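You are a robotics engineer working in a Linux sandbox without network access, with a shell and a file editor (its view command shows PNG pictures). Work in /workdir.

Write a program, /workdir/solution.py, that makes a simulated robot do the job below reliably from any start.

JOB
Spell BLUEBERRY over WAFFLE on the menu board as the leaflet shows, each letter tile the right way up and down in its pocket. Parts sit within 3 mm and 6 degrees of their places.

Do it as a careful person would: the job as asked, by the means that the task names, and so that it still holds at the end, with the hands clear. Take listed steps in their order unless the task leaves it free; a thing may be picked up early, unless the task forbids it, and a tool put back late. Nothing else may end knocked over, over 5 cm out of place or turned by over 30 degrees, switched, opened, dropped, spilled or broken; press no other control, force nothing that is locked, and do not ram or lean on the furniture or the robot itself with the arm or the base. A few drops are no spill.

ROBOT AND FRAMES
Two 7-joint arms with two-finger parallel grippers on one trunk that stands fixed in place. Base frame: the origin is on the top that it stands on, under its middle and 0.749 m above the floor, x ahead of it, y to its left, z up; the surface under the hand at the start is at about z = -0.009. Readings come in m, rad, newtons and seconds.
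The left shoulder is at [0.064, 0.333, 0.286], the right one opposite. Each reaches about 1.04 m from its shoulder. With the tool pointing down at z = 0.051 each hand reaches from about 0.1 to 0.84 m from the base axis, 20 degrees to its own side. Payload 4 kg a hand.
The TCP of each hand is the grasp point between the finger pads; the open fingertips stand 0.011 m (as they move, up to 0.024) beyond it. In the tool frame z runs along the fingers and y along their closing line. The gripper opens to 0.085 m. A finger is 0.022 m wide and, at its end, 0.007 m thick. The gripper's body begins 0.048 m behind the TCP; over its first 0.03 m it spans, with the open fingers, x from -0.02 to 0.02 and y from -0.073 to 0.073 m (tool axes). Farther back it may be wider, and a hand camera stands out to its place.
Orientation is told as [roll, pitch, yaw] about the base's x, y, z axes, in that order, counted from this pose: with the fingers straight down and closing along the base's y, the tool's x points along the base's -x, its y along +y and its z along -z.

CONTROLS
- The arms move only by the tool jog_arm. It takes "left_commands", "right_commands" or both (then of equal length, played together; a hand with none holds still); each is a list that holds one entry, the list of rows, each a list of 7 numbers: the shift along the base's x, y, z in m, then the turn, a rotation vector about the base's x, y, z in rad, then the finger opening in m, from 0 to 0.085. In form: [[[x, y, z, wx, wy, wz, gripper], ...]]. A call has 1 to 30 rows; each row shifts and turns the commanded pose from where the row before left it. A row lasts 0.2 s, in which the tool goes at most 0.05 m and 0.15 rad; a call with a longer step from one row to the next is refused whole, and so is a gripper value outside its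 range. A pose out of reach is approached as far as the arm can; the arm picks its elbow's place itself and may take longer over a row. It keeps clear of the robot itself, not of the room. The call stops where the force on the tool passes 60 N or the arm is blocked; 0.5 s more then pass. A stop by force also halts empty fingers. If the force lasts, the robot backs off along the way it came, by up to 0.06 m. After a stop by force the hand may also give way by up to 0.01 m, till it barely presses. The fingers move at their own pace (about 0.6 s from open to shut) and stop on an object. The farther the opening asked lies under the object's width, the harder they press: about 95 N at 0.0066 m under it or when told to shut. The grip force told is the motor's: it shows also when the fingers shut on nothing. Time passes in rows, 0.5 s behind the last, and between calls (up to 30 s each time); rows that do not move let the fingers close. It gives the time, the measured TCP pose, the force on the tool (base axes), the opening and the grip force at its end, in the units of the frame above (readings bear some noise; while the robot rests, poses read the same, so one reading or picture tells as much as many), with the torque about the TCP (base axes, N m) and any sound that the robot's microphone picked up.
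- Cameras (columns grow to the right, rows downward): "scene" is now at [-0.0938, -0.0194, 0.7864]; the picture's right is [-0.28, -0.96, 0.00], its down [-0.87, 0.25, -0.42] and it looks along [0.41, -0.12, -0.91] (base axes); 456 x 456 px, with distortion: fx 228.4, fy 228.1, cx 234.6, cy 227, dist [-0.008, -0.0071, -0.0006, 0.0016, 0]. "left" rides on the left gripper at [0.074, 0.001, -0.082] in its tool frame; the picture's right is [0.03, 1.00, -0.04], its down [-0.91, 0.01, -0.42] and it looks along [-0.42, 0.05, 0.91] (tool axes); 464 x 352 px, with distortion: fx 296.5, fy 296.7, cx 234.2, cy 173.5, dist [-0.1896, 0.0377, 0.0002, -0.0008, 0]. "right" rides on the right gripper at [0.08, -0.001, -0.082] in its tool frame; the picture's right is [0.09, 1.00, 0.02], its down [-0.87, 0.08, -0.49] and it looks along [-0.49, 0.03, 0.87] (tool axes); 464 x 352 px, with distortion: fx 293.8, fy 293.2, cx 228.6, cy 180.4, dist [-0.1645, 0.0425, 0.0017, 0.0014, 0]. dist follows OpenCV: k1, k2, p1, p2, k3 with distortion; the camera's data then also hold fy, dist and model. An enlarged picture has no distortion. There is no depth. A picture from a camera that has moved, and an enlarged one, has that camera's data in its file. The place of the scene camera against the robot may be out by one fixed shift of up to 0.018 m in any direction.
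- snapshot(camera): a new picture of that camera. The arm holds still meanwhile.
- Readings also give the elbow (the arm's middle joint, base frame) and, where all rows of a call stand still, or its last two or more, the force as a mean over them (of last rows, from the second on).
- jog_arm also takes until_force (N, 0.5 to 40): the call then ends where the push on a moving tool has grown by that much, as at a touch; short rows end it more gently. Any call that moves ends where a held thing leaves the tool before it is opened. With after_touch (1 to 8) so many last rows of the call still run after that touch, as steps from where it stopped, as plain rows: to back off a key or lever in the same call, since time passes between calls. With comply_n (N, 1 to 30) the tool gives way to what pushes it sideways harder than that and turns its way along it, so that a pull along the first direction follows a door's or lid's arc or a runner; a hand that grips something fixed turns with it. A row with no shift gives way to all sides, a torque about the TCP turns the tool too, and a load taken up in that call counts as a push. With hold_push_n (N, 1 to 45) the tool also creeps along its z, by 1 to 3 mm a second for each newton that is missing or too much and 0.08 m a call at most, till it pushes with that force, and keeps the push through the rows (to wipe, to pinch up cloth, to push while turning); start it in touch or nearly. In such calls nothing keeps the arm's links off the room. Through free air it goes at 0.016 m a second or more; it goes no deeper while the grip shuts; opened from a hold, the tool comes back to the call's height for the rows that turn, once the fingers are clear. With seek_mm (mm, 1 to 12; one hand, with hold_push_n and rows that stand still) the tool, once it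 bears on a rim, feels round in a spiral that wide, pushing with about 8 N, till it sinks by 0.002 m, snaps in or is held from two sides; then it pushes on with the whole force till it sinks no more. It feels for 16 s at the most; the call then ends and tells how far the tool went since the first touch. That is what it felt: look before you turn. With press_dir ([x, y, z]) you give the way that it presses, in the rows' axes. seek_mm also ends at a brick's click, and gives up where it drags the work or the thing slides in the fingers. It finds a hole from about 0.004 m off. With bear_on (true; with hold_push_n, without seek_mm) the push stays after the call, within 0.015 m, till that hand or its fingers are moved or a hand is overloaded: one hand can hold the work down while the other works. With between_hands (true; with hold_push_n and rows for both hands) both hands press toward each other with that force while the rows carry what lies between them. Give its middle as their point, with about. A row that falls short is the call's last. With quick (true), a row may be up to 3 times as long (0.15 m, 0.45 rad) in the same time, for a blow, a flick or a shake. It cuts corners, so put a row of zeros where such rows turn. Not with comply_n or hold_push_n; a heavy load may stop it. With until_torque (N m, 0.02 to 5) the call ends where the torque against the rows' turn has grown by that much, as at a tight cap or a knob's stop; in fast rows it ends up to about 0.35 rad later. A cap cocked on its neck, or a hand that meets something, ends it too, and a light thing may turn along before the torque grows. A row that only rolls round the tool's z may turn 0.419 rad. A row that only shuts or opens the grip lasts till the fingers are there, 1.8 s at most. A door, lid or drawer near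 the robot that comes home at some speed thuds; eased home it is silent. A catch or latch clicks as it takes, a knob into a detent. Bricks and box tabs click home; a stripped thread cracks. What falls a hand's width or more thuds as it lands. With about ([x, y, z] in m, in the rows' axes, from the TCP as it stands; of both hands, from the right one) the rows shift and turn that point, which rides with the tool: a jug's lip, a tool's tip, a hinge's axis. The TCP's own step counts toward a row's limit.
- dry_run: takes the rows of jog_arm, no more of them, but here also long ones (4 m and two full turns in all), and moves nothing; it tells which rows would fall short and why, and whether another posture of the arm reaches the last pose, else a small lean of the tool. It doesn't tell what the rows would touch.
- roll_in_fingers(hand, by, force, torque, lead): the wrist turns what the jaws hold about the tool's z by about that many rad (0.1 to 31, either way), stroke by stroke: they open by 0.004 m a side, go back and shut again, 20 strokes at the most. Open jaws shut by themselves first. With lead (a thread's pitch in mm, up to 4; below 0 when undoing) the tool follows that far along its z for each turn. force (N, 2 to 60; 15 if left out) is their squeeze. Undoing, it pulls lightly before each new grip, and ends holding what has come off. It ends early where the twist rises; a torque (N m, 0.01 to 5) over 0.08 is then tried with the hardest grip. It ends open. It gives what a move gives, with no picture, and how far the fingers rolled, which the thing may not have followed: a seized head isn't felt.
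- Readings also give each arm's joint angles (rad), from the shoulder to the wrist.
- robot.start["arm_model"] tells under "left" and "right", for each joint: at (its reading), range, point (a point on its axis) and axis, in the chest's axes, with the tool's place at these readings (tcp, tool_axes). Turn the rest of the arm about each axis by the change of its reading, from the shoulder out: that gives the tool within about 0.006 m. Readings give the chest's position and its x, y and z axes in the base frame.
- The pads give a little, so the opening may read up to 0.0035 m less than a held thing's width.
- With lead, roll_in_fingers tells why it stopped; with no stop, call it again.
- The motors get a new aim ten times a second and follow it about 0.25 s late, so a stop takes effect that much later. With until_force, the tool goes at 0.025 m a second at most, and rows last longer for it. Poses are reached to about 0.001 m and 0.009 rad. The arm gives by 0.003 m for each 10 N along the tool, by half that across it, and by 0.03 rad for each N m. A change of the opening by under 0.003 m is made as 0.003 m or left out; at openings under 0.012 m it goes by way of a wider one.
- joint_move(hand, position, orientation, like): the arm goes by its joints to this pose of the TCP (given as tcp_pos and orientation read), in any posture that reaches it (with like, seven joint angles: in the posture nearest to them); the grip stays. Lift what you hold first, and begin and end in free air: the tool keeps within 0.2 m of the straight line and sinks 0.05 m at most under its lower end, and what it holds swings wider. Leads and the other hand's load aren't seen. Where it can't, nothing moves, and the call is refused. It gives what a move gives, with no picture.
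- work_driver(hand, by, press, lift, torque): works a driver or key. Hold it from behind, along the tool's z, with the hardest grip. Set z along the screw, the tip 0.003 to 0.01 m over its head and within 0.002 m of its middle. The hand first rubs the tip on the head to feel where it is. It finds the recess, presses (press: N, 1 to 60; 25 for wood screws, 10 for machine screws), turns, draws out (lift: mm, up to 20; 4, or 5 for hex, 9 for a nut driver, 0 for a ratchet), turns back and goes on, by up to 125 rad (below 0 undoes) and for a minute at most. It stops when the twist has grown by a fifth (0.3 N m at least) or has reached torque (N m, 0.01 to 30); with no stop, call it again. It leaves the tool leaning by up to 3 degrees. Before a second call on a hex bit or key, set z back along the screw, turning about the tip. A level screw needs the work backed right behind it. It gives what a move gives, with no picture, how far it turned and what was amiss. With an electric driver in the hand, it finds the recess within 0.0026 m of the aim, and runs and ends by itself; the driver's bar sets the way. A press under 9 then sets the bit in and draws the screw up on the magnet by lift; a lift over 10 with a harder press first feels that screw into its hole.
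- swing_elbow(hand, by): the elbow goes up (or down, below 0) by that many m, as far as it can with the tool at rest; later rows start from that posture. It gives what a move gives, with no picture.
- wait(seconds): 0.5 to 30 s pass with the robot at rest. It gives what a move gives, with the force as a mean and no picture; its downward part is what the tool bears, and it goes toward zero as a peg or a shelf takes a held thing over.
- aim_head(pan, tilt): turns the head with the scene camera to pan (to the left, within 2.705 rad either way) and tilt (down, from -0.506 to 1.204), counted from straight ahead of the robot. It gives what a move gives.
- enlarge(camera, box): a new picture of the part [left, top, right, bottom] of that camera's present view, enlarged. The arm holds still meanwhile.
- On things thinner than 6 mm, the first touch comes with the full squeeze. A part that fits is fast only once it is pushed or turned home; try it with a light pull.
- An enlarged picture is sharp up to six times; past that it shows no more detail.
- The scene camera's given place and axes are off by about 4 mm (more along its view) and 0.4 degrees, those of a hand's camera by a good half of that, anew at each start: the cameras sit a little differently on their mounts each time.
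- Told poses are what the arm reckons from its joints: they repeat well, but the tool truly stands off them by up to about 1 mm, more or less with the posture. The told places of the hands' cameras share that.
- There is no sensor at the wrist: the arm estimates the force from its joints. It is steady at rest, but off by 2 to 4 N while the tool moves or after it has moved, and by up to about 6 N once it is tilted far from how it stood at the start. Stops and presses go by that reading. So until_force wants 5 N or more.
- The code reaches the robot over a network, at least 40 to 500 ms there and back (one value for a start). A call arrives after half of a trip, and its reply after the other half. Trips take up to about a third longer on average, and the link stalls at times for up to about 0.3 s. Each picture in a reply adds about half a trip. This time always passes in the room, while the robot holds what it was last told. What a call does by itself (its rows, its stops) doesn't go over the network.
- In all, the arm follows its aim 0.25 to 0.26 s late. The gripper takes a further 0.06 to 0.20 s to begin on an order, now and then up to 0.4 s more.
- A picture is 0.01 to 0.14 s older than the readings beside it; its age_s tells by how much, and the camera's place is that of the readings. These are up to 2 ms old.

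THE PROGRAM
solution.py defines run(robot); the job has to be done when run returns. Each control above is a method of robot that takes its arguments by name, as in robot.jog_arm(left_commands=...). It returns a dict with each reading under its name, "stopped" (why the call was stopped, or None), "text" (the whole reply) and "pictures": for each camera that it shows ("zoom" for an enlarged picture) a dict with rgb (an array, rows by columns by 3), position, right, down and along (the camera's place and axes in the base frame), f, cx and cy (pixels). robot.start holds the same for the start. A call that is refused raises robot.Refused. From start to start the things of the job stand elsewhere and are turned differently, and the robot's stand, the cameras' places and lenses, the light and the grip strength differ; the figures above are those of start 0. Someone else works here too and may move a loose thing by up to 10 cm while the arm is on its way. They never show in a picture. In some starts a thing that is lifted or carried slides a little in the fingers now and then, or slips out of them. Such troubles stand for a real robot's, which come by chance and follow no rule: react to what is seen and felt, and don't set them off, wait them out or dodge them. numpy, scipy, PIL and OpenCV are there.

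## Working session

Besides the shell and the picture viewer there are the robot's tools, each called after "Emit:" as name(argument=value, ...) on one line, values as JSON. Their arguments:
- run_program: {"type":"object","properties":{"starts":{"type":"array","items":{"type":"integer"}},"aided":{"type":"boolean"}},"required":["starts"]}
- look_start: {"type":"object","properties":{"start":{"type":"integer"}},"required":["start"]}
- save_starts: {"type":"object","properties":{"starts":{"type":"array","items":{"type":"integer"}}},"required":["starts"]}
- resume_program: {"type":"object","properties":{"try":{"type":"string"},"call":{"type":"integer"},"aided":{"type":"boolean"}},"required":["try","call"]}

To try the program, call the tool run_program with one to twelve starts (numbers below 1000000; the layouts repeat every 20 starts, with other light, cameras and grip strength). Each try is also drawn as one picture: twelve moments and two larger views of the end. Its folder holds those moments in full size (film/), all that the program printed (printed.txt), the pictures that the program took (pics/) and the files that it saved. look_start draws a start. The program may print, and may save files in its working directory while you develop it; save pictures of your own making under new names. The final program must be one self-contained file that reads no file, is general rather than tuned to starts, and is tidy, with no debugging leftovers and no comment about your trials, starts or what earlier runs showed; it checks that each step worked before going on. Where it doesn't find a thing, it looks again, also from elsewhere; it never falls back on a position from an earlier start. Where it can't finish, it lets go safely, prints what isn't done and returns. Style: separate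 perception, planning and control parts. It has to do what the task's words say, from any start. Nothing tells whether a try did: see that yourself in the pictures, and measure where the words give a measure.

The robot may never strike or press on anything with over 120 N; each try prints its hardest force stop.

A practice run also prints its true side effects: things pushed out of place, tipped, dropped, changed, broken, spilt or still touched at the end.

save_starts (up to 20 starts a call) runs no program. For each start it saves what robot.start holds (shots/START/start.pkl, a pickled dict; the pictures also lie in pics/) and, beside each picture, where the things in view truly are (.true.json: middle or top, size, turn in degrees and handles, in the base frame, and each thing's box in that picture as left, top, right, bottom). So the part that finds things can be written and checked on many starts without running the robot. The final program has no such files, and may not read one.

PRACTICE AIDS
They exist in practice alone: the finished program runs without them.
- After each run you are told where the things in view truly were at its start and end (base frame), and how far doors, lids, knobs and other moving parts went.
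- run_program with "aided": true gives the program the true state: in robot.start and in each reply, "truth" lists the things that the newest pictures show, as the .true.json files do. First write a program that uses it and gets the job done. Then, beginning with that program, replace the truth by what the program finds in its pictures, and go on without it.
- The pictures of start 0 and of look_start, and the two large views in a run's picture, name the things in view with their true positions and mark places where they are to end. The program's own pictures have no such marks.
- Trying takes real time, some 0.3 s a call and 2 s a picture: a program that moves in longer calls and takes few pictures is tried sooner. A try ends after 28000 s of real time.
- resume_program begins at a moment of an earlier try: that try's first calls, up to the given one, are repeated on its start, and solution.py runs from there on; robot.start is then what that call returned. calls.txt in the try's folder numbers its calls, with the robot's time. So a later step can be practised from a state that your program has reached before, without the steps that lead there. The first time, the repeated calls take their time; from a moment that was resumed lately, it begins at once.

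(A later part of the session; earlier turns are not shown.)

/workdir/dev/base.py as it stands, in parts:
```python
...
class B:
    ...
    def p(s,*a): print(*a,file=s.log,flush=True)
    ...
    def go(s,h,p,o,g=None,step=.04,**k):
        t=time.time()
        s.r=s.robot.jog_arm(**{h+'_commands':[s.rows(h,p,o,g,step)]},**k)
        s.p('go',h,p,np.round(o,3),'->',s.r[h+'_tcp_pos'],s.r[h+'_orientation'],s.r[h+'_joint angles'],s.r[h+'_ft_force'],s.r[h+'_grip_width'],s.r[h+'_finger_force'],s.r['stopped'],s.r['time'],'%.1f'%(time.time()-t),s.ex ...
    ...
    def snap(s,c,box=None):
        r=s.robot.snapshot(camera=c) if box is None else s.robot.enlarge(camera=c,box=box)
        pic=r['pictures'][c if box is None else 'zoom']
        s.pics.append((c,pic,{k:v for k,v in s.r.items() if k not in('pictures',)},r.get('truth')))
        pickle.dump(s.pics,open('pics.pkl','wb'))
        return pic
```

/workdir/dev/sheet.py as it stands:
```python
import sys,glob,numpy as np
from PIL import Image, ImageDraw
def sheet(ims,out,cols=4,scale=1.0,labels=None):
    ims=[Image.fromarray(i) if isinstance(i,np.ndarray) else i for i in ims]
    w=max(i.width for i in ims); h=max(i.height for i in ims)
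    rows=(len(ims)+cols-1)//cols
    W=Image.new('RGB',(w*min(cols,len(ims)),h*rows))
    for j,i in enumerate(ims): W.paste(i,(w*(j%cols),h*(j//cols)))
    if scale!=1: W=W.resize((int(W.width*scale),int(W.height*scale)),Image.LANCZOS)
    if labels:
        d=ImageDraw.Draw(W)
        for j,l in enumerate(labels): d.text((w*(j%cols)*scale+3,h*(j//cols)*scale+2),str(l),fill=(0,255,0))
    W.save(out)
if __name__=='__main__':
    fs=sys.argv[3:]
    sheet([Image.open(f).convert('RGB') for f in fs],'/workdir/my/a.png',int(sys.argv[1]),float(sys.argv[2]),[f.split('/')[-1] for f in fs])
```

View /workdir/my/a.png

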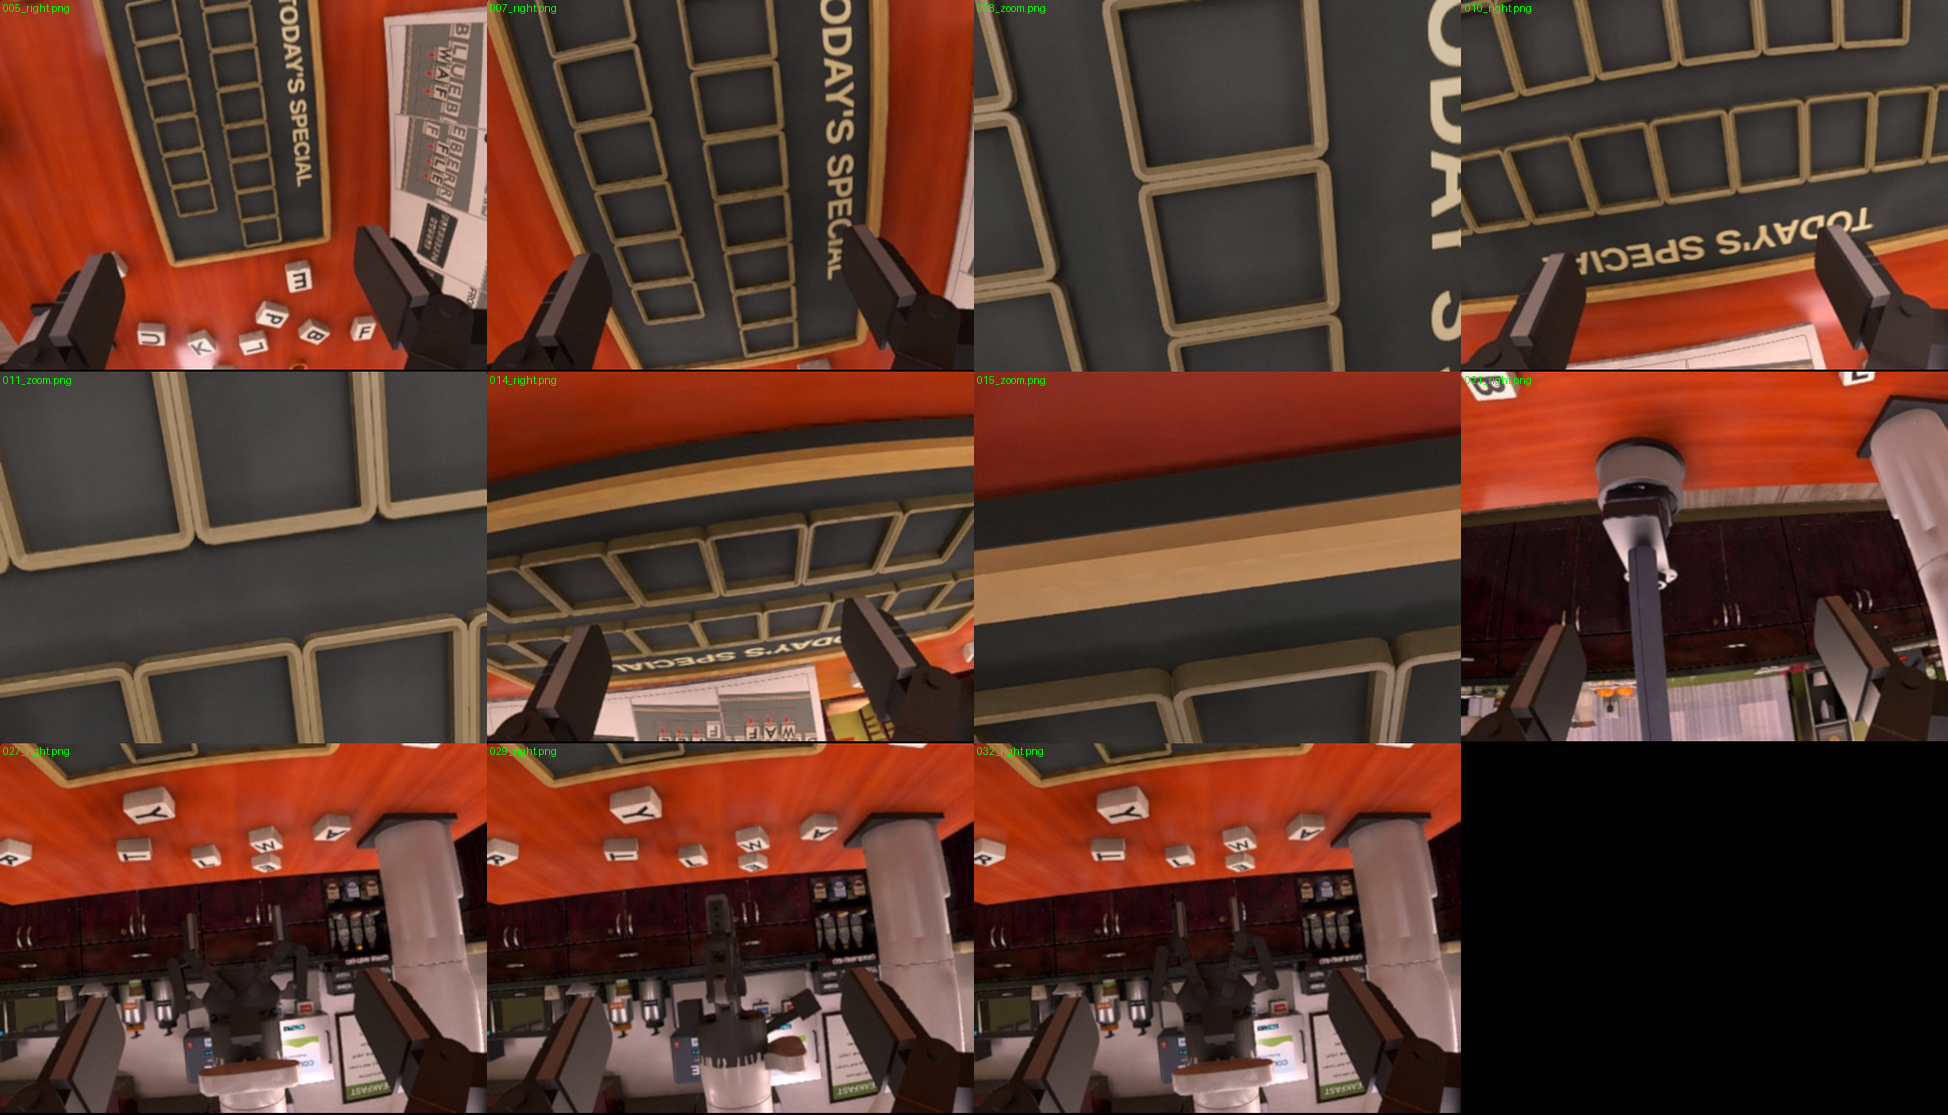

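```bash
cd /workdir && cat >> dev/base.py <<'EOF'
def proj(pic,P):
    P=np.atleast_2d(P)-pic['position']; z=P@pic['along']; x=P@pic['right']/z; y=P@pic['down']/z
    k1,k2,p1,p2,k3=pic.get('dist',np.zeros(5)); r=x*x+y*y; k=1+k1*r+k2*r*r+k3*r**3
    return np.c_[pic['f']*(x*k+2*p1*x*y+p2*(r+2*x*x))+pic['cx'],pic.get('fy',pic['f'])*(y*k+p1*(r+2*y*y)+2*p2*x*y)+pic['cy']]
def zoomat(b,c,pic,P,half):
    uv=proj(pic,P)[0]; d=(np.array(P)-pic['position'])@pic['along']; H,W=pic['rgb'].shape[:2]
    hh=max(half*pic['f']/d,H/12); hw=hh*W/H
    if not(0<uv[0]<W and 0<uv[1]<H): return None
    u=np.clip(uv[0],hw,W-hw); v=np.clip(uv[1],hh,H-hh)
    return b.snap(c,[int(u-hw),int(v-hh),int(u+hw),int(v+hh)])
EOF
cat dev/base.py - > solution.py <<'EOF'
def run(robot):
    b=B(robot); H=np.pi/2
    T=[t for t in robot.start['truth'] if 'tile' in t['name']]
    def view(h,p,o,pts,half=.03):
        b.go(h,p,o); b.go(h,p,o)
        pic=b.snap(h)
        for P in pts: zoomat(b,h,pic,P,half)
    z=.009
    view('left',[.39,.27,.15],[0,0,0.3],[[.367,.216,z],[.411,.318,z],[.33,.369,z]])
    view('left',[.32,.33,.15],[0,0,H],[[.252,.327,z],[.245,.42,z],[.177,.301,z],[.33,.369,z]])
    b.go('left',[.35,.45,.25],[0,0,H])
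    b.go('right',[.38,-.25,.3],[0,0,-.5])
    view('right',[.42,-.36,.15],[0,0,-H],[[.424,-.387,z],[.505,-.4,z],[.33,-.394,z],[.36,-.33,z]])
    view('right',[.32,-.42,.15],[0,0,-H],[[.273,-.472,z],[.182,-.351,z],[.25,-.385,z],[.33,-.394,z]])
    view('right',[.32,-.34,.15],[0,0,-H],[[.182,-.351,z],[.25,-.385,z],[.36,-.33,z],[.4,-.268,z]])
    c=np.array([.329,-.034,.01])
    view('right',[.33,-.034,.1],[0,0,-H],[c,c+[.02,.06,0],c+[-.04,.05,0]],.035)
    view('right',[.33,-.034,.28],[0,0.4,-H],[c+[0,.1,0],c,c-[0,.1,0]],.09)
    view('right',[.33,-.034,.1],[0,0,-3.1],[c+[.02,0,0],c+[.06,0,0]],.035)
    view('right',[.33,-.034,.1],[0,0,H],[c,c+[.02,-.06,0]],.035)
    view('right',[.33,-.034,.1],[0,0,-3.1],[],.035)
    view('right',[.33,-.034,.03],[0,-.7,-H],[c+[.02,0,0],c+[.02,-.17,0],c+[-.03,-.1,0]],.015)
    view('right',[.37,-.034,.25],[0,0.3,0],[c+[0,.11,0],c,c-[0,.11,0]],.11)
    view('right',[.27,-.034,.04],[0,-.6,0],[c+[-.1,0,-.005],c+[-.06,0,0],c+[-.02,0,0]],.015)
EOF
```

```text
(no output)
```

Emit:
run_program(starts=[3], aided=true)

```text
start 3: the program ran to its end; ended at 49 s after 79 calls; force stops 0; side effects: none; picture: runs/006_start3/film.png
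truly, at the start (base frame, m): menu board middle [0.329, -0.034, 0.002], turned -86.0 degrees; letter b tile middle [0.424, -0.387, 0.0], turned -131.0 degrees; letter l tile middle [0.33, -0.394, 0.0], turned 99.0 degrees; letter u tile middle [0.182, -0.351, 0.0], turned 79.0 degrees; letter e tile middle [0.157, -0.22, 0.0], turned -71.0 degrees; letter b tile middle [0.154, 0.113, 0.0], turned 176.0 degrees; letter e tile middle [0.245, 0.42, 0.0], turned 32.0 degrees; letter r tile middle [0.273, -0.472, 0.0], turned 79.0 degrees; letter r tile middle [0.548, 0.275, 0.0], turned 114.0 degrees; letter y tile middle [0.367, 0.216, 0.0], turned 98.0 degrees; letter w tile middle [0.252, 0.327, 0.0], turned -155.0 degrees; letter a tile middle [0.177, 0.301, 0.0], turned -14.0 degrees; letter f tile middle [0.57, 0.127, 0.0], turned 45.0 degrees; letter f tile middle [0.505, -0.4, 0.0], turned -7.0 degrees; letter l tile middle [0.33, 0.369, 0.0], turned -170.0 degrees; letter e tile middle [0.4, -0.268, 0.0], turned -175.0 degrees
truly, at the end (base frame, m): menu board middle [0.329, -0.034, 0.002], turned -86.0 degrees; letter u tile middle [0.182, -0.351, 0.0], turned 79.0 degrees; letter e tile middle [0.157, -0.22, 0.0], turned -71.0 degrees; letter b tile middle [0.154, 0.113, 0.0], turned 176.0 degrees; letter e tile middle [0.245, 0.42, 0.0], turned 32.0 degrees; letter r tile middle [0.548, 0.275, 0.0], turned 114.0 degrees; letter y tile middle [0.367, 0.216, 0.0], turned 98.0 degrees; letter w tile middle [0.252, 0.327, 0.0], turned -155.0 degrees; letter a tile middle [0.177, 0.301, 0.0], turned -14.0 degrees; letter f tile middle [0.57, 0.127, 0.0], turned 45.0 degrees; letter l tile middle [0.33, 0.369, 0.0], turned -170.0 degrees; letter e tile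 middle [0.4, -0.268, 0.0], turned -175.0 degrees; letter t tile middle [0.411, 0.318, 0.0], turned -102.0 degrees; letter p tile middle [0.361, -0.335, 0.0], turned -119.0 degrees; leaflet middle [0.607, -0.138, 0.115], turned -83.0 degrees; letter k tile middle [0.252, -0.383, 0.0], turned 17.0 degrees
```

```bash
cd /workdir; python3 dev/sheet.py 7 0.6 $(ls runs/006_start3/pics/*zoom.png | grep -v 000_); tail -4 runs/006_start3/log.txt | cut -c1-250
```

```text
go right [0.37, -0.034, 0.25] [0.  0.3 0. ] -> [0.3697, -0.0346, 0.2508] [0.005, 0.297, 0.0] [0.084, 0.71, -1.023, 1.401, 0.337, 1.494, 2.061] [0.4, -1.6, -0.8] 0.0851 0.0 None 44.1 1.8 ["right joints allow a turn about the tool's z of: [6.283, -1.57
go right [0.37, -0.034, 0.25] [0.  0.3 0. ] -> [0.3707, -0.0335, 0.2492] [-0.005, 0.307, -0.004] [0.096, 0.723, -1.014, 1.384, 0.339, 1.51, 2.058] [0.4, -1.7, -0.6] 0.0851 0.0 None 44.9 0.6 ["right joints allow a turn about the tool's z of: [6.283, -
go right [0.27, -0.034, 0.04] [ 0.  -0.6  0. ] -> [0.2691, -0.0339, 0.0399] [-0.001, -0.604, 0.007] [1.084, 0.78, -0.508, 2.344, 1.59, 0.946, 0.154] [-1.3, 0.4, 0.4] 0.0851 0.0 None 48.1 1.5 ["right joints allow a turn about the tool's z of: [3.142, 
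go right [0.27, -0.034, 0.04] [ 0.  -0.6  0. ] -> [0.2701, -0.0343, 0.04] [-0.002, -0.604, -0.002] [1.082, 0.78, -0.506, 2.339, 1.583, 0.946, 0.159] [-0.8, 0.8, 0.5] 0.0851 0.1 None 48.8 0.4 ["right joints allow a turn about the tool's z of: [3.142, 
```

View /workdir/my/a.png

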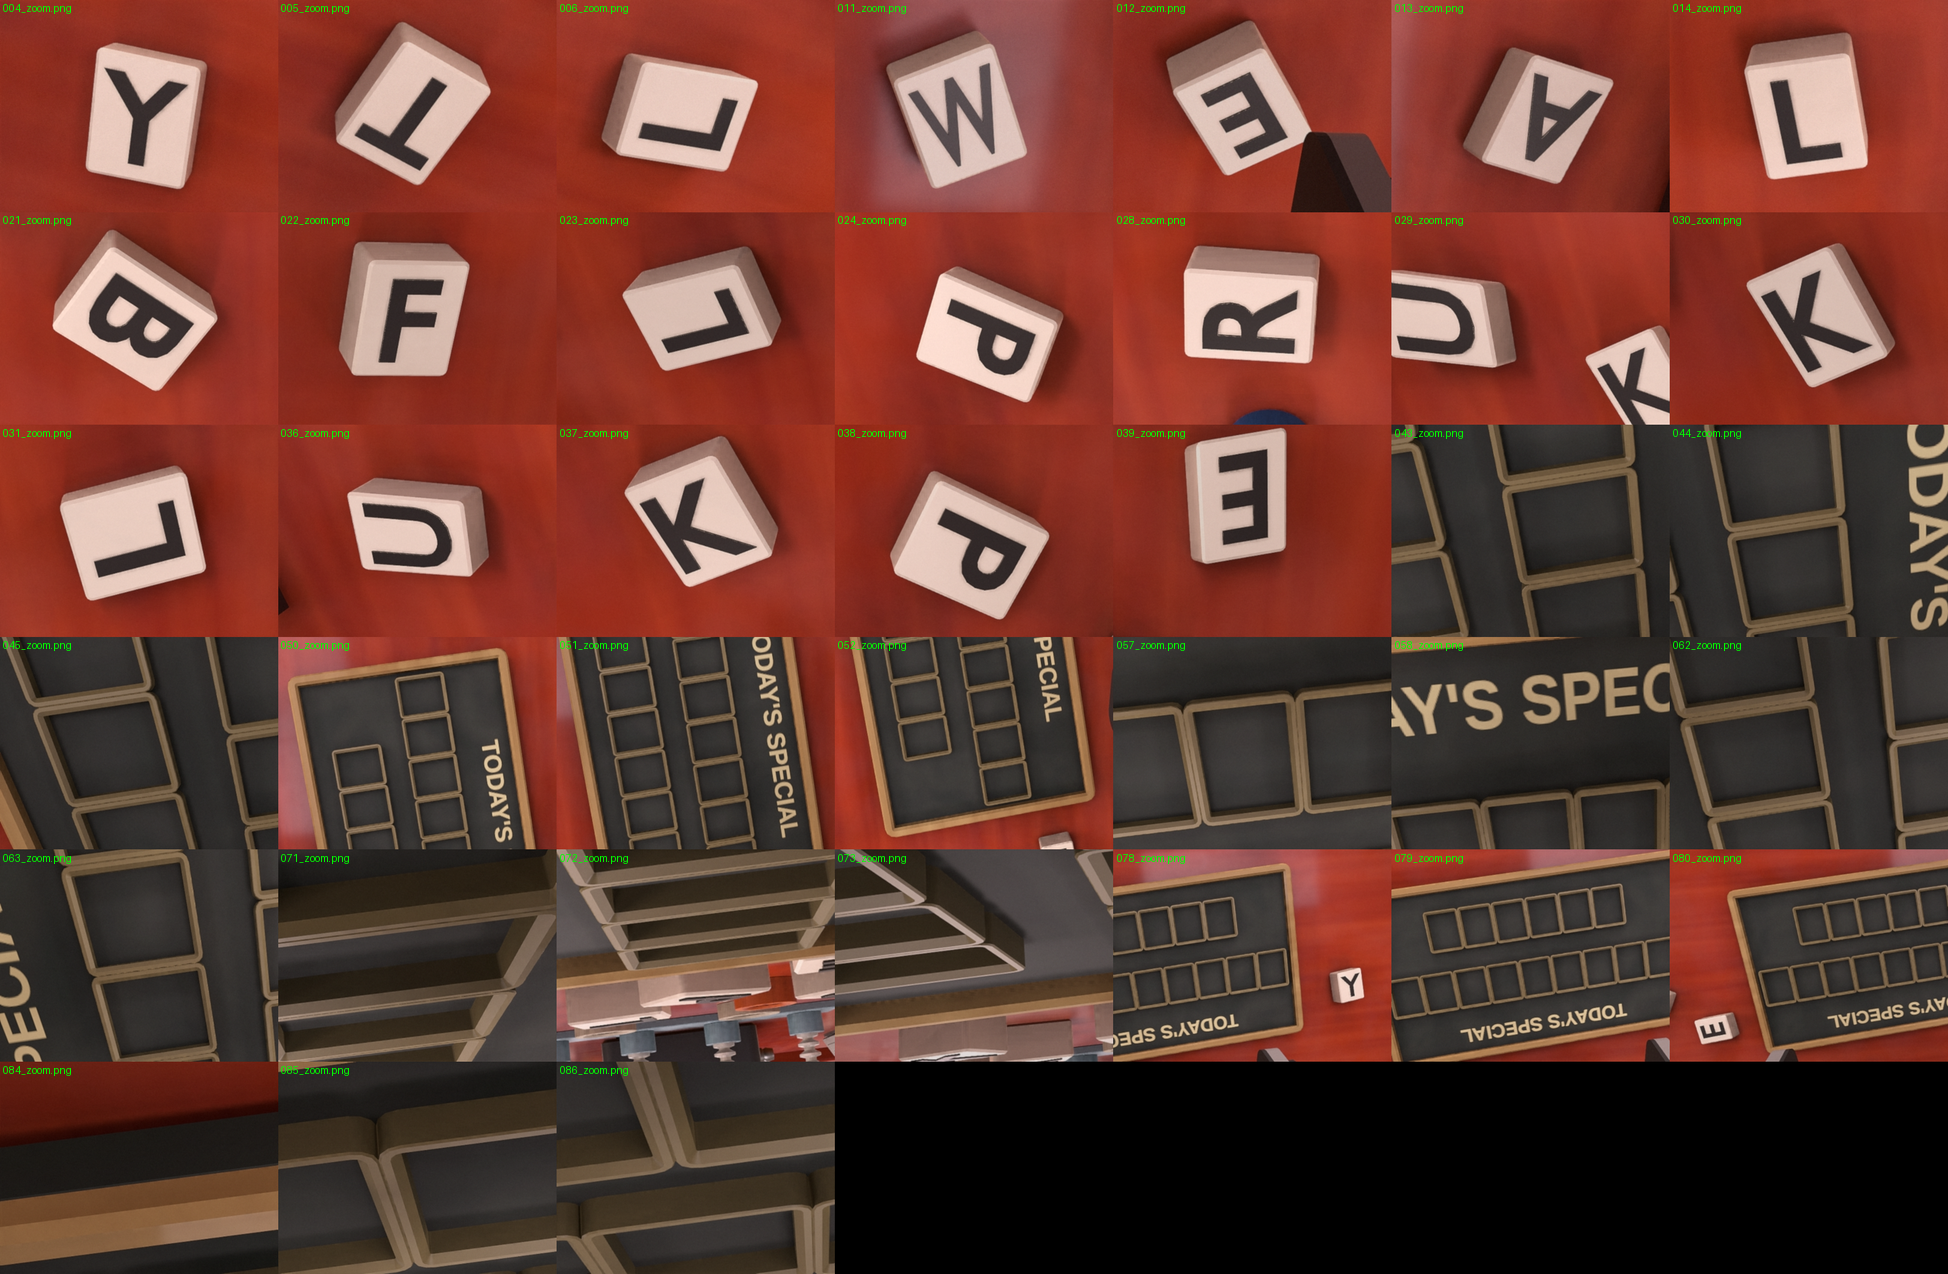

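```bash
cd /workdir && cat > dev/m1.py <<'EOF'
import sys; sys.path.insert(0,'dev')
from base import *; from sheet import sheet; import cv2
P=pickle.load(open('runs/006_start3/pics.pkl','rb'))
Z=[p for p in P if 'dist' not in p[1]]
def ortho(pic,c,yaw,s,box,res,z):
    xs=np.arange(box[0],box[1],res)+res/2; ys=np.arange(box[3],box[2],-res)-res/2
    X,Y=np.meshgrid(xs,ys); a=np.radians(yaw)
    W=np.c_[c[0]+s*1e-3*(X*np.cos(a)-Y*np.sin(a)).ravel(),c[1]+s*1e-3*(X*np.sin(a)+Y*np.cos(a)).ravel(),np.full(X.size,z)]
    uv=proj(pic,W).reshape(*X.shape,2).astype(np.float32)
    return cv2.remap(pic['rgb'],uv[...,0],uv[...,1],cv2.INTER_CUBIC)
def grid(im,box,res,st):
    im=im.copy()
    for x in np.arange(np.ceil(box[0]/st)*st,box[1],st):
        u=int(round((x-box[0])/res)); im[::4,u]=(0,255,255); cv2.putText(im,'%d'%x,(u+2,10),0,.35,(0,255,0))
    for y in np.arange(np.ceil(box[2]/st)*st+st,box[3],st):
        v=int(round((box[3]-y)/res)); im[v,::4]=(0,255,255); cv2.putText(im,'%d'%y,(0,v-2),0,.35,(0,255,0))
    return im
if __name__=='__main__':
    s=.362/.38; box=(-200,200,-120,120)
    out=None
    for k in (22,24,23):
        im=ortho(Z[k][1],(.329,-.034),-86,s,box,.25,.011)
        out=im if out is None else np.where(cv2.erode((im.sum(2)>0).astype(np.uint8),np.ones((9,9)))[...,None]>0,im,out)
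    from PIL import Image
    Image.fromarray(grid(out,box,.25,20)).save('my/a.png')
    sheet([np.clip(Z[k][1]*1.8,0,255).astype(np.uint8) for k in (25,29,35,36)],'my/b.png',2,1.6)
EOF
python3 dev/m1.py
```

```text
Traceback (most recent call last):
  File "/workdir/dev/m1.py", line 26, in <module>
    sheet([np.clip(Z[k][1]*1.8,0,255).astype(np.uint8) for k in (25,29,35,36)],'my/b.png',2,1.6)
                   ~~~~~~~^~~~
TypeError: unsupported operand type(s) for *: 'dict' and 'float'
```

View /workdir/my/a.png

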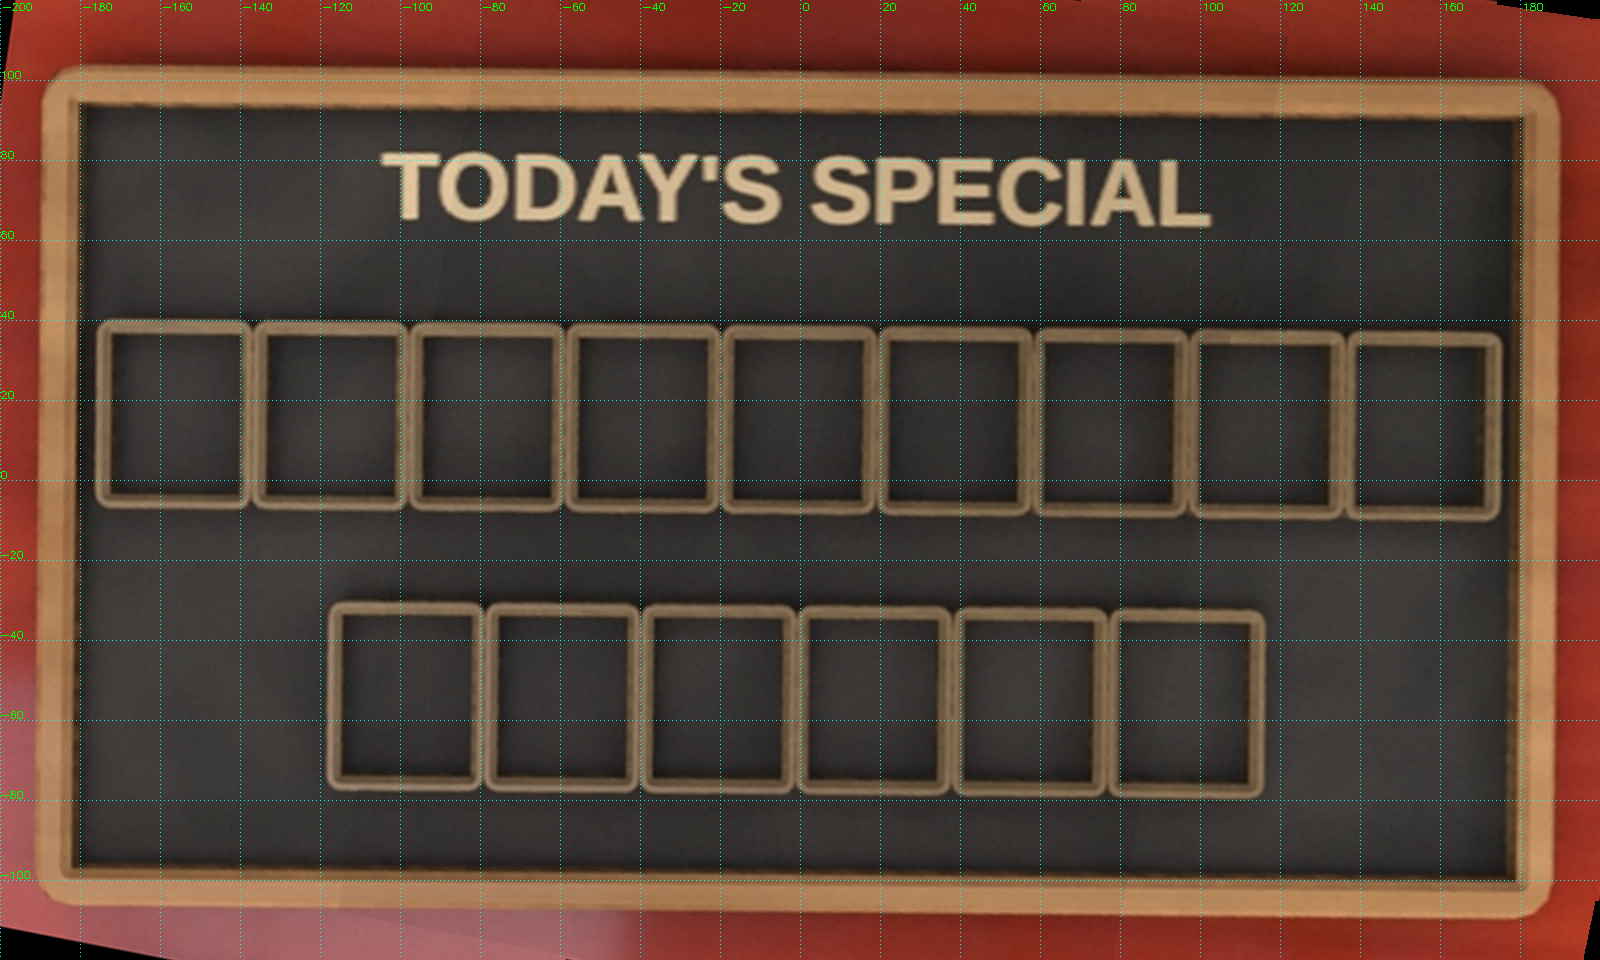

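View /workdir/my/b.png

```text
The path /workdir/my/b.png does not exist. Please provide a valid path.
```

```bash
cd /workdir && sed -i "s/Z\[k\]\[1\]\*1.8/Z[k][1]['rgb']*1.8/" dev/m1.py && python3 dev/m1.py
```

```text
(no output)
```

View /workdir/my/b.png

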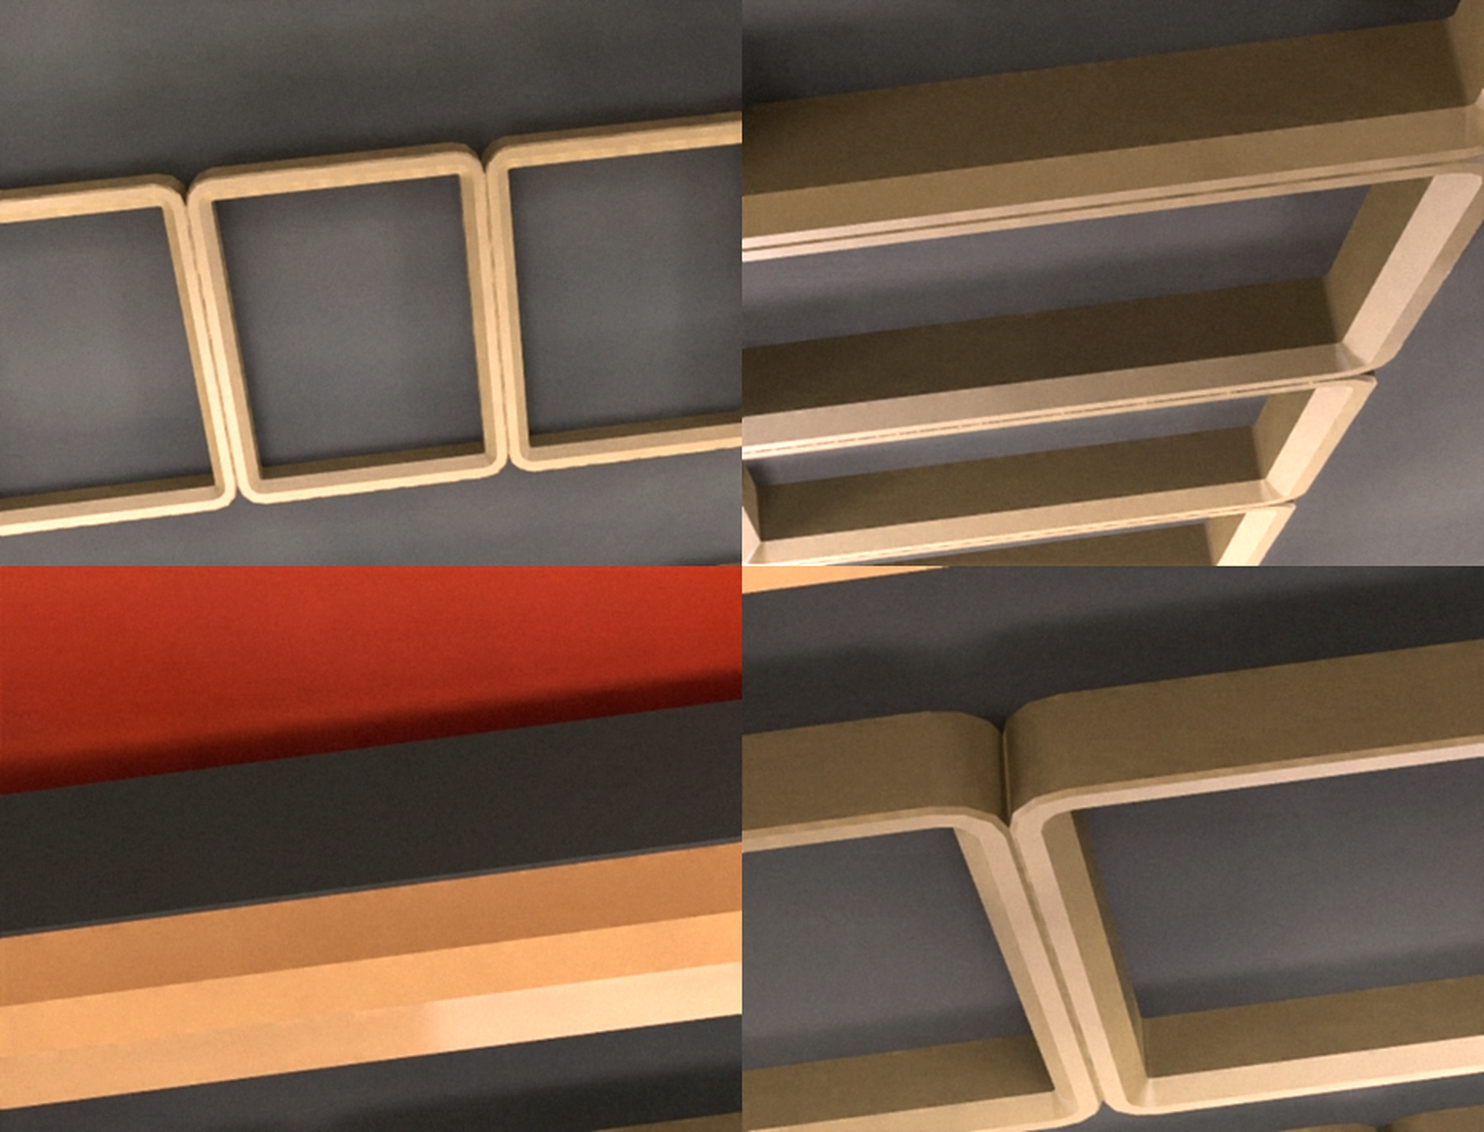

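```bash
cd /workdir && cat > dev/m2.py <<'EOF'
import sys; sys.path.insert(0,'dev')
from m1 import *
from scipy.optimize import least_squares
from scipy.ndimage import map_coordinates, gaussian_filter1d
names='ay bx by h cw ch y1 y2 fx fy gx gy fh'.split()
g0=np.array([23.2,16.8,20.8,7.5,1.5,1.5,17.5,-53,190,105,182,97,7.5])
def walls(g):
    ay,bx,by,h,cw,ch,y1,y2,fx,fy,gx,gy,fh=g
    W=[] # point xy, normal (towards dark), profile [(offset along n, z)]
    cs=[((i-4)*39,y1) for i in range(9)]+[((i-2.5)*39,y2) for i in range(6)]
    for cx,cy in cs:
        for sg in(-1,1):
            for t in np.linspace(-11,11,5):
                W.append((cx+t,cy+sg*ay,0,sg, 0,0,0,h,0,h))
                W.append((cx+t,cy+sg*by,0,-sg,0,0,0,h-ch,-cw,h))
                W.append((cx+sg*bx,cy+t*1.3,-sg,0,0,0,0,h-ch,-cw,h))
    for sg in(-1,1):
        for t in np.linspace(-170,170,40):
            W.append((t,sg*gy,0,-sg,0,0,0,fh,0,fh)); W.append((t,sg*fy,0,sg,0,0,0,fh,0,fh))
        for t in np.linspace(-85,85,24):
            W.append((sg*gx,t,-sg,0,0,0,0,fh,0,fh)); W.append((sg*fx,t,sg,0,0,0,0,fh,0,fh))
    W=np.array(W,float); n=np.c_[W[:,2:4],0*W[:,0]]
    V=np.stack([np.c_[W[:,:2]+W[:,2:4]*W[:,4+2*k,None],W[:,5+2*k]] for k in range(3)],1)
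    return V,n
V=[Z[k] for k in range(19,38)]
grp={}
gi=[grp.setdefault(tuple(v[2]['right_tcp_pos'])+tuple(v[2]['right_orientation']),len(grp)) for v in V]
x0=np.r_[g0,329,-34,4.5,-86.3,.953,np.zeros(6),np.zeros(6*len(grp))]; G=len(g0)
def campic(x,i):
    pic=dict(V[i][1]); R=np.c_[pic['right'],pic['down'],pic['along']]; e=x[G+5:G+11]+x[G+11+6*gi[i]:G+17+6*gi[i]]
    pic['position']=pic['position']+R@e[:3]*1e-3; R=R@Rot.from_rotvec(e[3:]*1e-3).as_matrix()
    pic['right'],pic['down'],pic['along']=R.T; return pic
def world(x,P):
    return (P*x[G+4])@Rot.from_euler('z',x[G+3],degrees=True).as_matrix().T*1e-3+x[G:G+3]*1e-3
x=x0.copy()
for it,reach in enumerate([3,2,1.2,.8,.6,.5,.5]):
    obs=[]; Vt,n=walls(x[:G])
    for i in range(len(V)):
        pic=campic(x,i); rgb=pic['rgb'].astype(np.float32)
        C=Rot.from_euler('z',-x[G+3],degrees=True).apply(pic['position']*1e3-x[G:G+3])/x[G+4]
        d=Vt-C; sl=np.einsum('ikj,ij->ik',d,n)/-d[...,2]; k=sl.argmax(1); Pm=Vt[np.arange(len(k)),k]
        uv=proj(pic,world(x,Pm)); t=proj(pic,world(x,Pm+np.cross(n,[0,0,1])))-uv; m=proj(pic,world(x,Pm+n))-uv
        nn=np.c_[t[:,1],-t[:,0]]; nn/=np.linalg.norm(nn,axis=1)[:,None]; nn*=np.sign((nn*m).sum(1))[:,None]
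        ww=((uv-proj(pic,world(x,Vt[:,1])))*nn).sum(1)
        dep=(world(x,Pm)-pic['position'])@pic['along']; ppm=pic['f']/dep*1e-3; rp=np.maximum(reach*ppm,2)
        ok=(dep>0)&(uv[:,0]>8)&(uv[:,0]<456)&(uv[:,1]>8)&(uv[:,1]<344)&((k>0)|(ww>rp+4))
        idx=np.nonzero(ok)[0]; keep=[];tg=[]
        g=cv2.GaussianBlur(rgb[...,1],(0,0),.8); c=cv2.GaussianBlur(rgb[...,0]-rgb[...,2],(0,0),1.)
        for j in idx:
            ts=np.arange(-rp[j],rp[j],.25); q=uv[j]+ts[:,None]*nn[j]
            pr=map_coordinates(g if k[j] else c,[q[:,1],q[:,0]],order=1,mode='nearest'); dd=-gaussian_filter1d(pr,2,order=1,mode='nearest')*4; a=dd.argmax()
            if 2<a<len(ts)-3 and dd[a]>3: keep.append(j); tg.append(q[a])
        obs.append((np.array(keep,int),k[keep],np.array(tg).reshape(-1,2),nn[keep]))
    def res(x):
        Vt,_=walls(x[:G]); r=[((proj(campic(x,i),world(x,Vt[j,k]))-tg)*nn).sum(1)*(1 if it>2 else 800/V[i][1]['f']*(V[i][1]['position'][2]/.3)) for i,(j,k,tg,nn) in enumerate(obs) if len(j)]
        return np.r_[np.concatenate(r),(x[:G]-g0)*(20 if it<2 else .1),x[G+5:G+11]*.1,x[G+11:]*np.tile([1.5]*3+[.7]*3,len(grp))*(10 if it<2 else 1)]
    s=least_squares(res,x,loss='soft_l1',f_scale=.5,max_nfev=12); x=s.x
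    print(it,sum(len(o[0]) for o in obs),np.median(abs(s.fun)).round(3),dict(zip(names,x[:G].round(2).tolist())),x[G:G+11].round(3))
print(x[G+11:].reshape(-1,6).round(2))
pickle.dump((x[G:G+5],[campic(x,i) for i in range(len(V))],x[G+5:G+11]),open('my/boardfit.pkl','wb'))
EOF
time python3 dev/m2.py
```

```text
0 1766 0.235 {'ay': 23.58, 'bx': 16.52, 'by': 20.54, 'h': 7.45, 'cw': 1.51, 'ch': 0.77, 'y1': 17.9, 'y2': -52.23, 'fx': 190.04, 'fy': 105.0, 'gx': 182.0, 'gy': 97.02, 'fh': 7.36} [ 3.28536e+02 -3.30590e+01  5.33800e+00 -8.65210e+01  9.50000e-01
  1.65500e+00 -9.30000e-01 -7.03000e-01 -4.35000e-01  5.45000e-01
 -2.56000e-01]
1 1851 0.228 {'ay': 23.58, 'bx': 16.49, 'by': 20.52, 'h': 6.88, 'cw': 1.5, 'ch': 0.98, 'y1': 17.93, 'y2': -52.16, 'fx': 189.97, 'fy': 104.96, 'gx': 182.0, 'gy': 96.99, 'fh': 6.76} [ 3.28425e+02 -3.30300e+01  5.93200e+00 -8.64070e+01  9.50000e-01
  1.68600e+00 -8.88000e-01 -6.39000e-01  5.30000e-02  8.01000e-01
 -2.49100e+00]
2 1873 0.134 {'ay': 23.63, 'bx': 16.48, 'by': 20.55, 'h': 5.82, 'cw': 0.62, 'ch': 0.45, 'y1': 18.03, 'y2': -52.13, 'fx': 190.09, 'fy': 105.02, 'gx': 181.42, 'gy': 96.35, 'fh': 5.88} [ 3.28196e+02 -3.31630e+01  6.34300e+00 -8.64330e+01  9.49000e-01
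  1.84100e+00 -8.60000e-01 -8.40000e-02  3.07000e-01 -5.05000e-01
 -2.06500e+00]
3 1832 0.151 {'ay': 23.52, 'bx': 16.43, 'by': 20.43, 'h': 5.94, 'cw': 1.06, 'ch': 0.99, 'y1': 18.01, 'y2': -52.06, 'fx': 189.54, 'fy': 104.77, 'gx': 179.78, 'gy': 97.27, 'fh': 6.6} [ 3.28168e+02 -3.31900e+01  6.35800e+00 -8.64280e+01  9.50000e-01
  1.83200e+00 -9.77000e-01  2.20000e-02 -9.70000e-02 -5.07000e-01
 -2.31800e+00]
4 1838 0.203 {'ay': 23.5, 'bx': 16.38, 'by': 20.4, 'h': 5.94, 'cw': 1.21, 'ch': 1.35, 'y1': 18.0, 'y2': -52.03, 'fx': 189.37, 'fy': 104.67, 'gx': 179.78, 'gy': 97.53, 'fh': 6.71} [ 3.28119e+02 -3.31820e+01  6.33400e+00 -8.64290e+01  9.50000e-01
  1.84000e+00 -1.11100e+00  1.21000e-01 -6.29000e-01 -5.63000e-01
 -2.38100e+00]
5 1846 0.225 {'ay': 23.48, 'bx': 16.37, 'by': 20.39, 'h': 5.94, 'cw': 1.22, 'ch': 1.44, 'y1': 17.99, 'y2': -52.02, 'fx': 189.3, 'fy': 104.63, 'gx': 180.4, 'gy': 97.59, 'fh': 6.76} [ 3.28134e+02 -3.31770e+01  6.36900e+00 -8.64110e+01  9.51000e-01
  1.81400e+00 -1.08000e+00  6.20000e-02 -5.48000e-01 -3.78000e-01
 -2.66900e+00]
6 1861 0.237 {'ay': 23.48, 'bx': 16.37, 'by': 20.39, 'h': 5.95, 'cw': 1.22, 'ch': 1.45, 'y1': 17.99, 'y2': -52.02, 'fx': 189.27, 'fy': 104.61, 'gx': 180.96, 'gy': 97.63, 'fh': 6.81} [ 3.28114e+02 -3.31810e+01  6.38500e+00 -8.64190e+01  9.51000e-01
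  1.86400e+00 -1.07700e+00  1.00000e-02 -6.07000e-01 -5.76000e-01
 -2.61200e+00]
[[-0.06 -0.01  0.11 -0.16 -0.41 -0.13]
 [ 0.27 -0.13  0.21 -0.69 -0.04  0.21]
 [ 0.03  0.03 -0.14 -0.43  0.1   0.4 ]
 [ 0.23 -0.29  0.11  0.36 -0.19  0.22]
 [-0.74  0.24 -0.48  0.16  0.46 -0.02]
 [ 0.06  0.25 -0.38  1.92  0.12  0.02]
 [-0.12 -0.08  0.41 -0.15 -0.04 -2.44]]
real	0m7.891s
user	0m12.437s
sys	0m0.101s
```

```bash
cd /workdir && cat > dev/m3.py <<'EOF'
import sys; sys.path.insert(0,'dev')
from m1 import *
from scipy.optimize import least_squares
from scipy.ndimage import map_coordinates, gaussian_filter1d
from scipy.spatial import ConvexHull
np.set_printoptions(suppress=True,linewidth=200)
s=.9505
L=[('Y',0,.367,.216,98),('T',1,.411,.318,-102),('L',6,.33,.369,-170),('W',3,.252,.327,-155),('A',5,.177,.301,-14),('B',7,.424,-.387,-131),('F',8,.505,-.4,-7),('P',17,.361,-.335,-119),('R',11,.273,-.472,79),('K',13,.252,-.383,17),('U',15,.182,-.351,79),('E',18,.4,-.268,-175),('L',14,.33,-.394,99),('L',2,.33,.369,-170),('K',16,.252,-.383,17)]
def verts(g):
    a,b,h,c=g; o=[]
    for z,i in((0,c),(-c,0),(-h+c,0),(-h,c)):
        for sx in(-1,1):
            for sy in(-1,1): o+= [(sx*(a-i),sy*(b-2.5),z),(sx*(a-2.5),sy*(b-i),z)]
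    return np.array(o)
def world(p,P): return (P*s)@Rot.from_euler('z',p[3],degrees=True).as_matrix().T*1e-3+p[:3]*1e-3
X=np.array([[l[2]*1e3,l[3]*1e3,8.5,l[4]] for l in L]); g=np.array([16,20,18,1.])
pts=[]
for i,l in enumerate(L):
    pic=Z[l[1]][1]; rgb=cv2.GaussianBlur(pic['rgb'].astype(np.float32),(0,0),.7); G=rgb[...,1]
    if l[0]=='W': ch=rgb[...,1]-rgb[...,2]; ch=cv2.GaussianBlur(ch,(0,0),1); m=ch>0
    else: m=(G/rgb[...,0])>.52
    n,lab,st,ce=cv2.connectedComponentsWithStats(m.astype(np.uint8)); k=1+st[1:,4].argmax()
    c=max(cv2.findContours((lab==k).astype(np.uint8),cv2.RETR_EXTERNAL,cv2.CHAIN_APPROX_NONE)[0],key=len)[::3,0].astype(float); pts.append(c)
def res(x):
    r=[]; V=verts([x[0],20,x[1],x[2]])
    for i,l in enumerate(L):
        e=ConvexHull(proj(Z[l[1]][1],world(x[3+4*i:7+4*i],V))).equations
        r.append((pts[i]@e[:,:2].T+e[:,2]).max(1)+.5)
    return np.concatenate(r)
so=least_squares(res,np.r_[16,18,1,X.ravel()],loss='soft_l1',f_scale=.7,max_nfev=40); x=so.x
print(x[:3].round(2),np.median(abs(so.fun))); X2=x[3:].reshape(-1,4); print((X2-X).round(1).T)
ims=[]; O={}
for i,l in enumerate(L):
    p=X2[i]; box=(-20,20,-24,24); im=ortho(Z[l[1]][1],p[:2]*1e-3,p[3],s,box,.1,p[2]*1e-3); O.setdefault(l[0],im); ims.append(grid(im,box,.1,4))
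pickle.dump(O,open('my/glyphs.pkl','wb'))
sheet(ims,'my/a.png',5,.95)
EOF
time python3 dev/m3.py
```

```text
[16.2  22.37  4.28] 0.5575993729166839
[[  2.4   1.3   1.2  35.1   4.3  -1.5  -3.7  -2.4  -1.3  -0.7   2.3  -2.8  -1.9   2.5  -0.2]
 [  0.   -1.7   1.3 -31.6   2.6   1.7   3.2   0.8   2.9   0.9   1.8  -0.    0.1  -2.8   3.2]
 [  7.    9.4   8.7 112.2   7.4   8.4   9.2   7.9   7.4   7.6   9.6   7.6   7.    8.7   9.1]
 [  0.1   0.3   0.1 -21.1  -0.1   0.3   0.1  -0.5  -0.7   0.2  -0.2   0.    0.1   0.2   0.2]]
real	0m4.484s
user	0m7.352s
sys	0m0.176s
```

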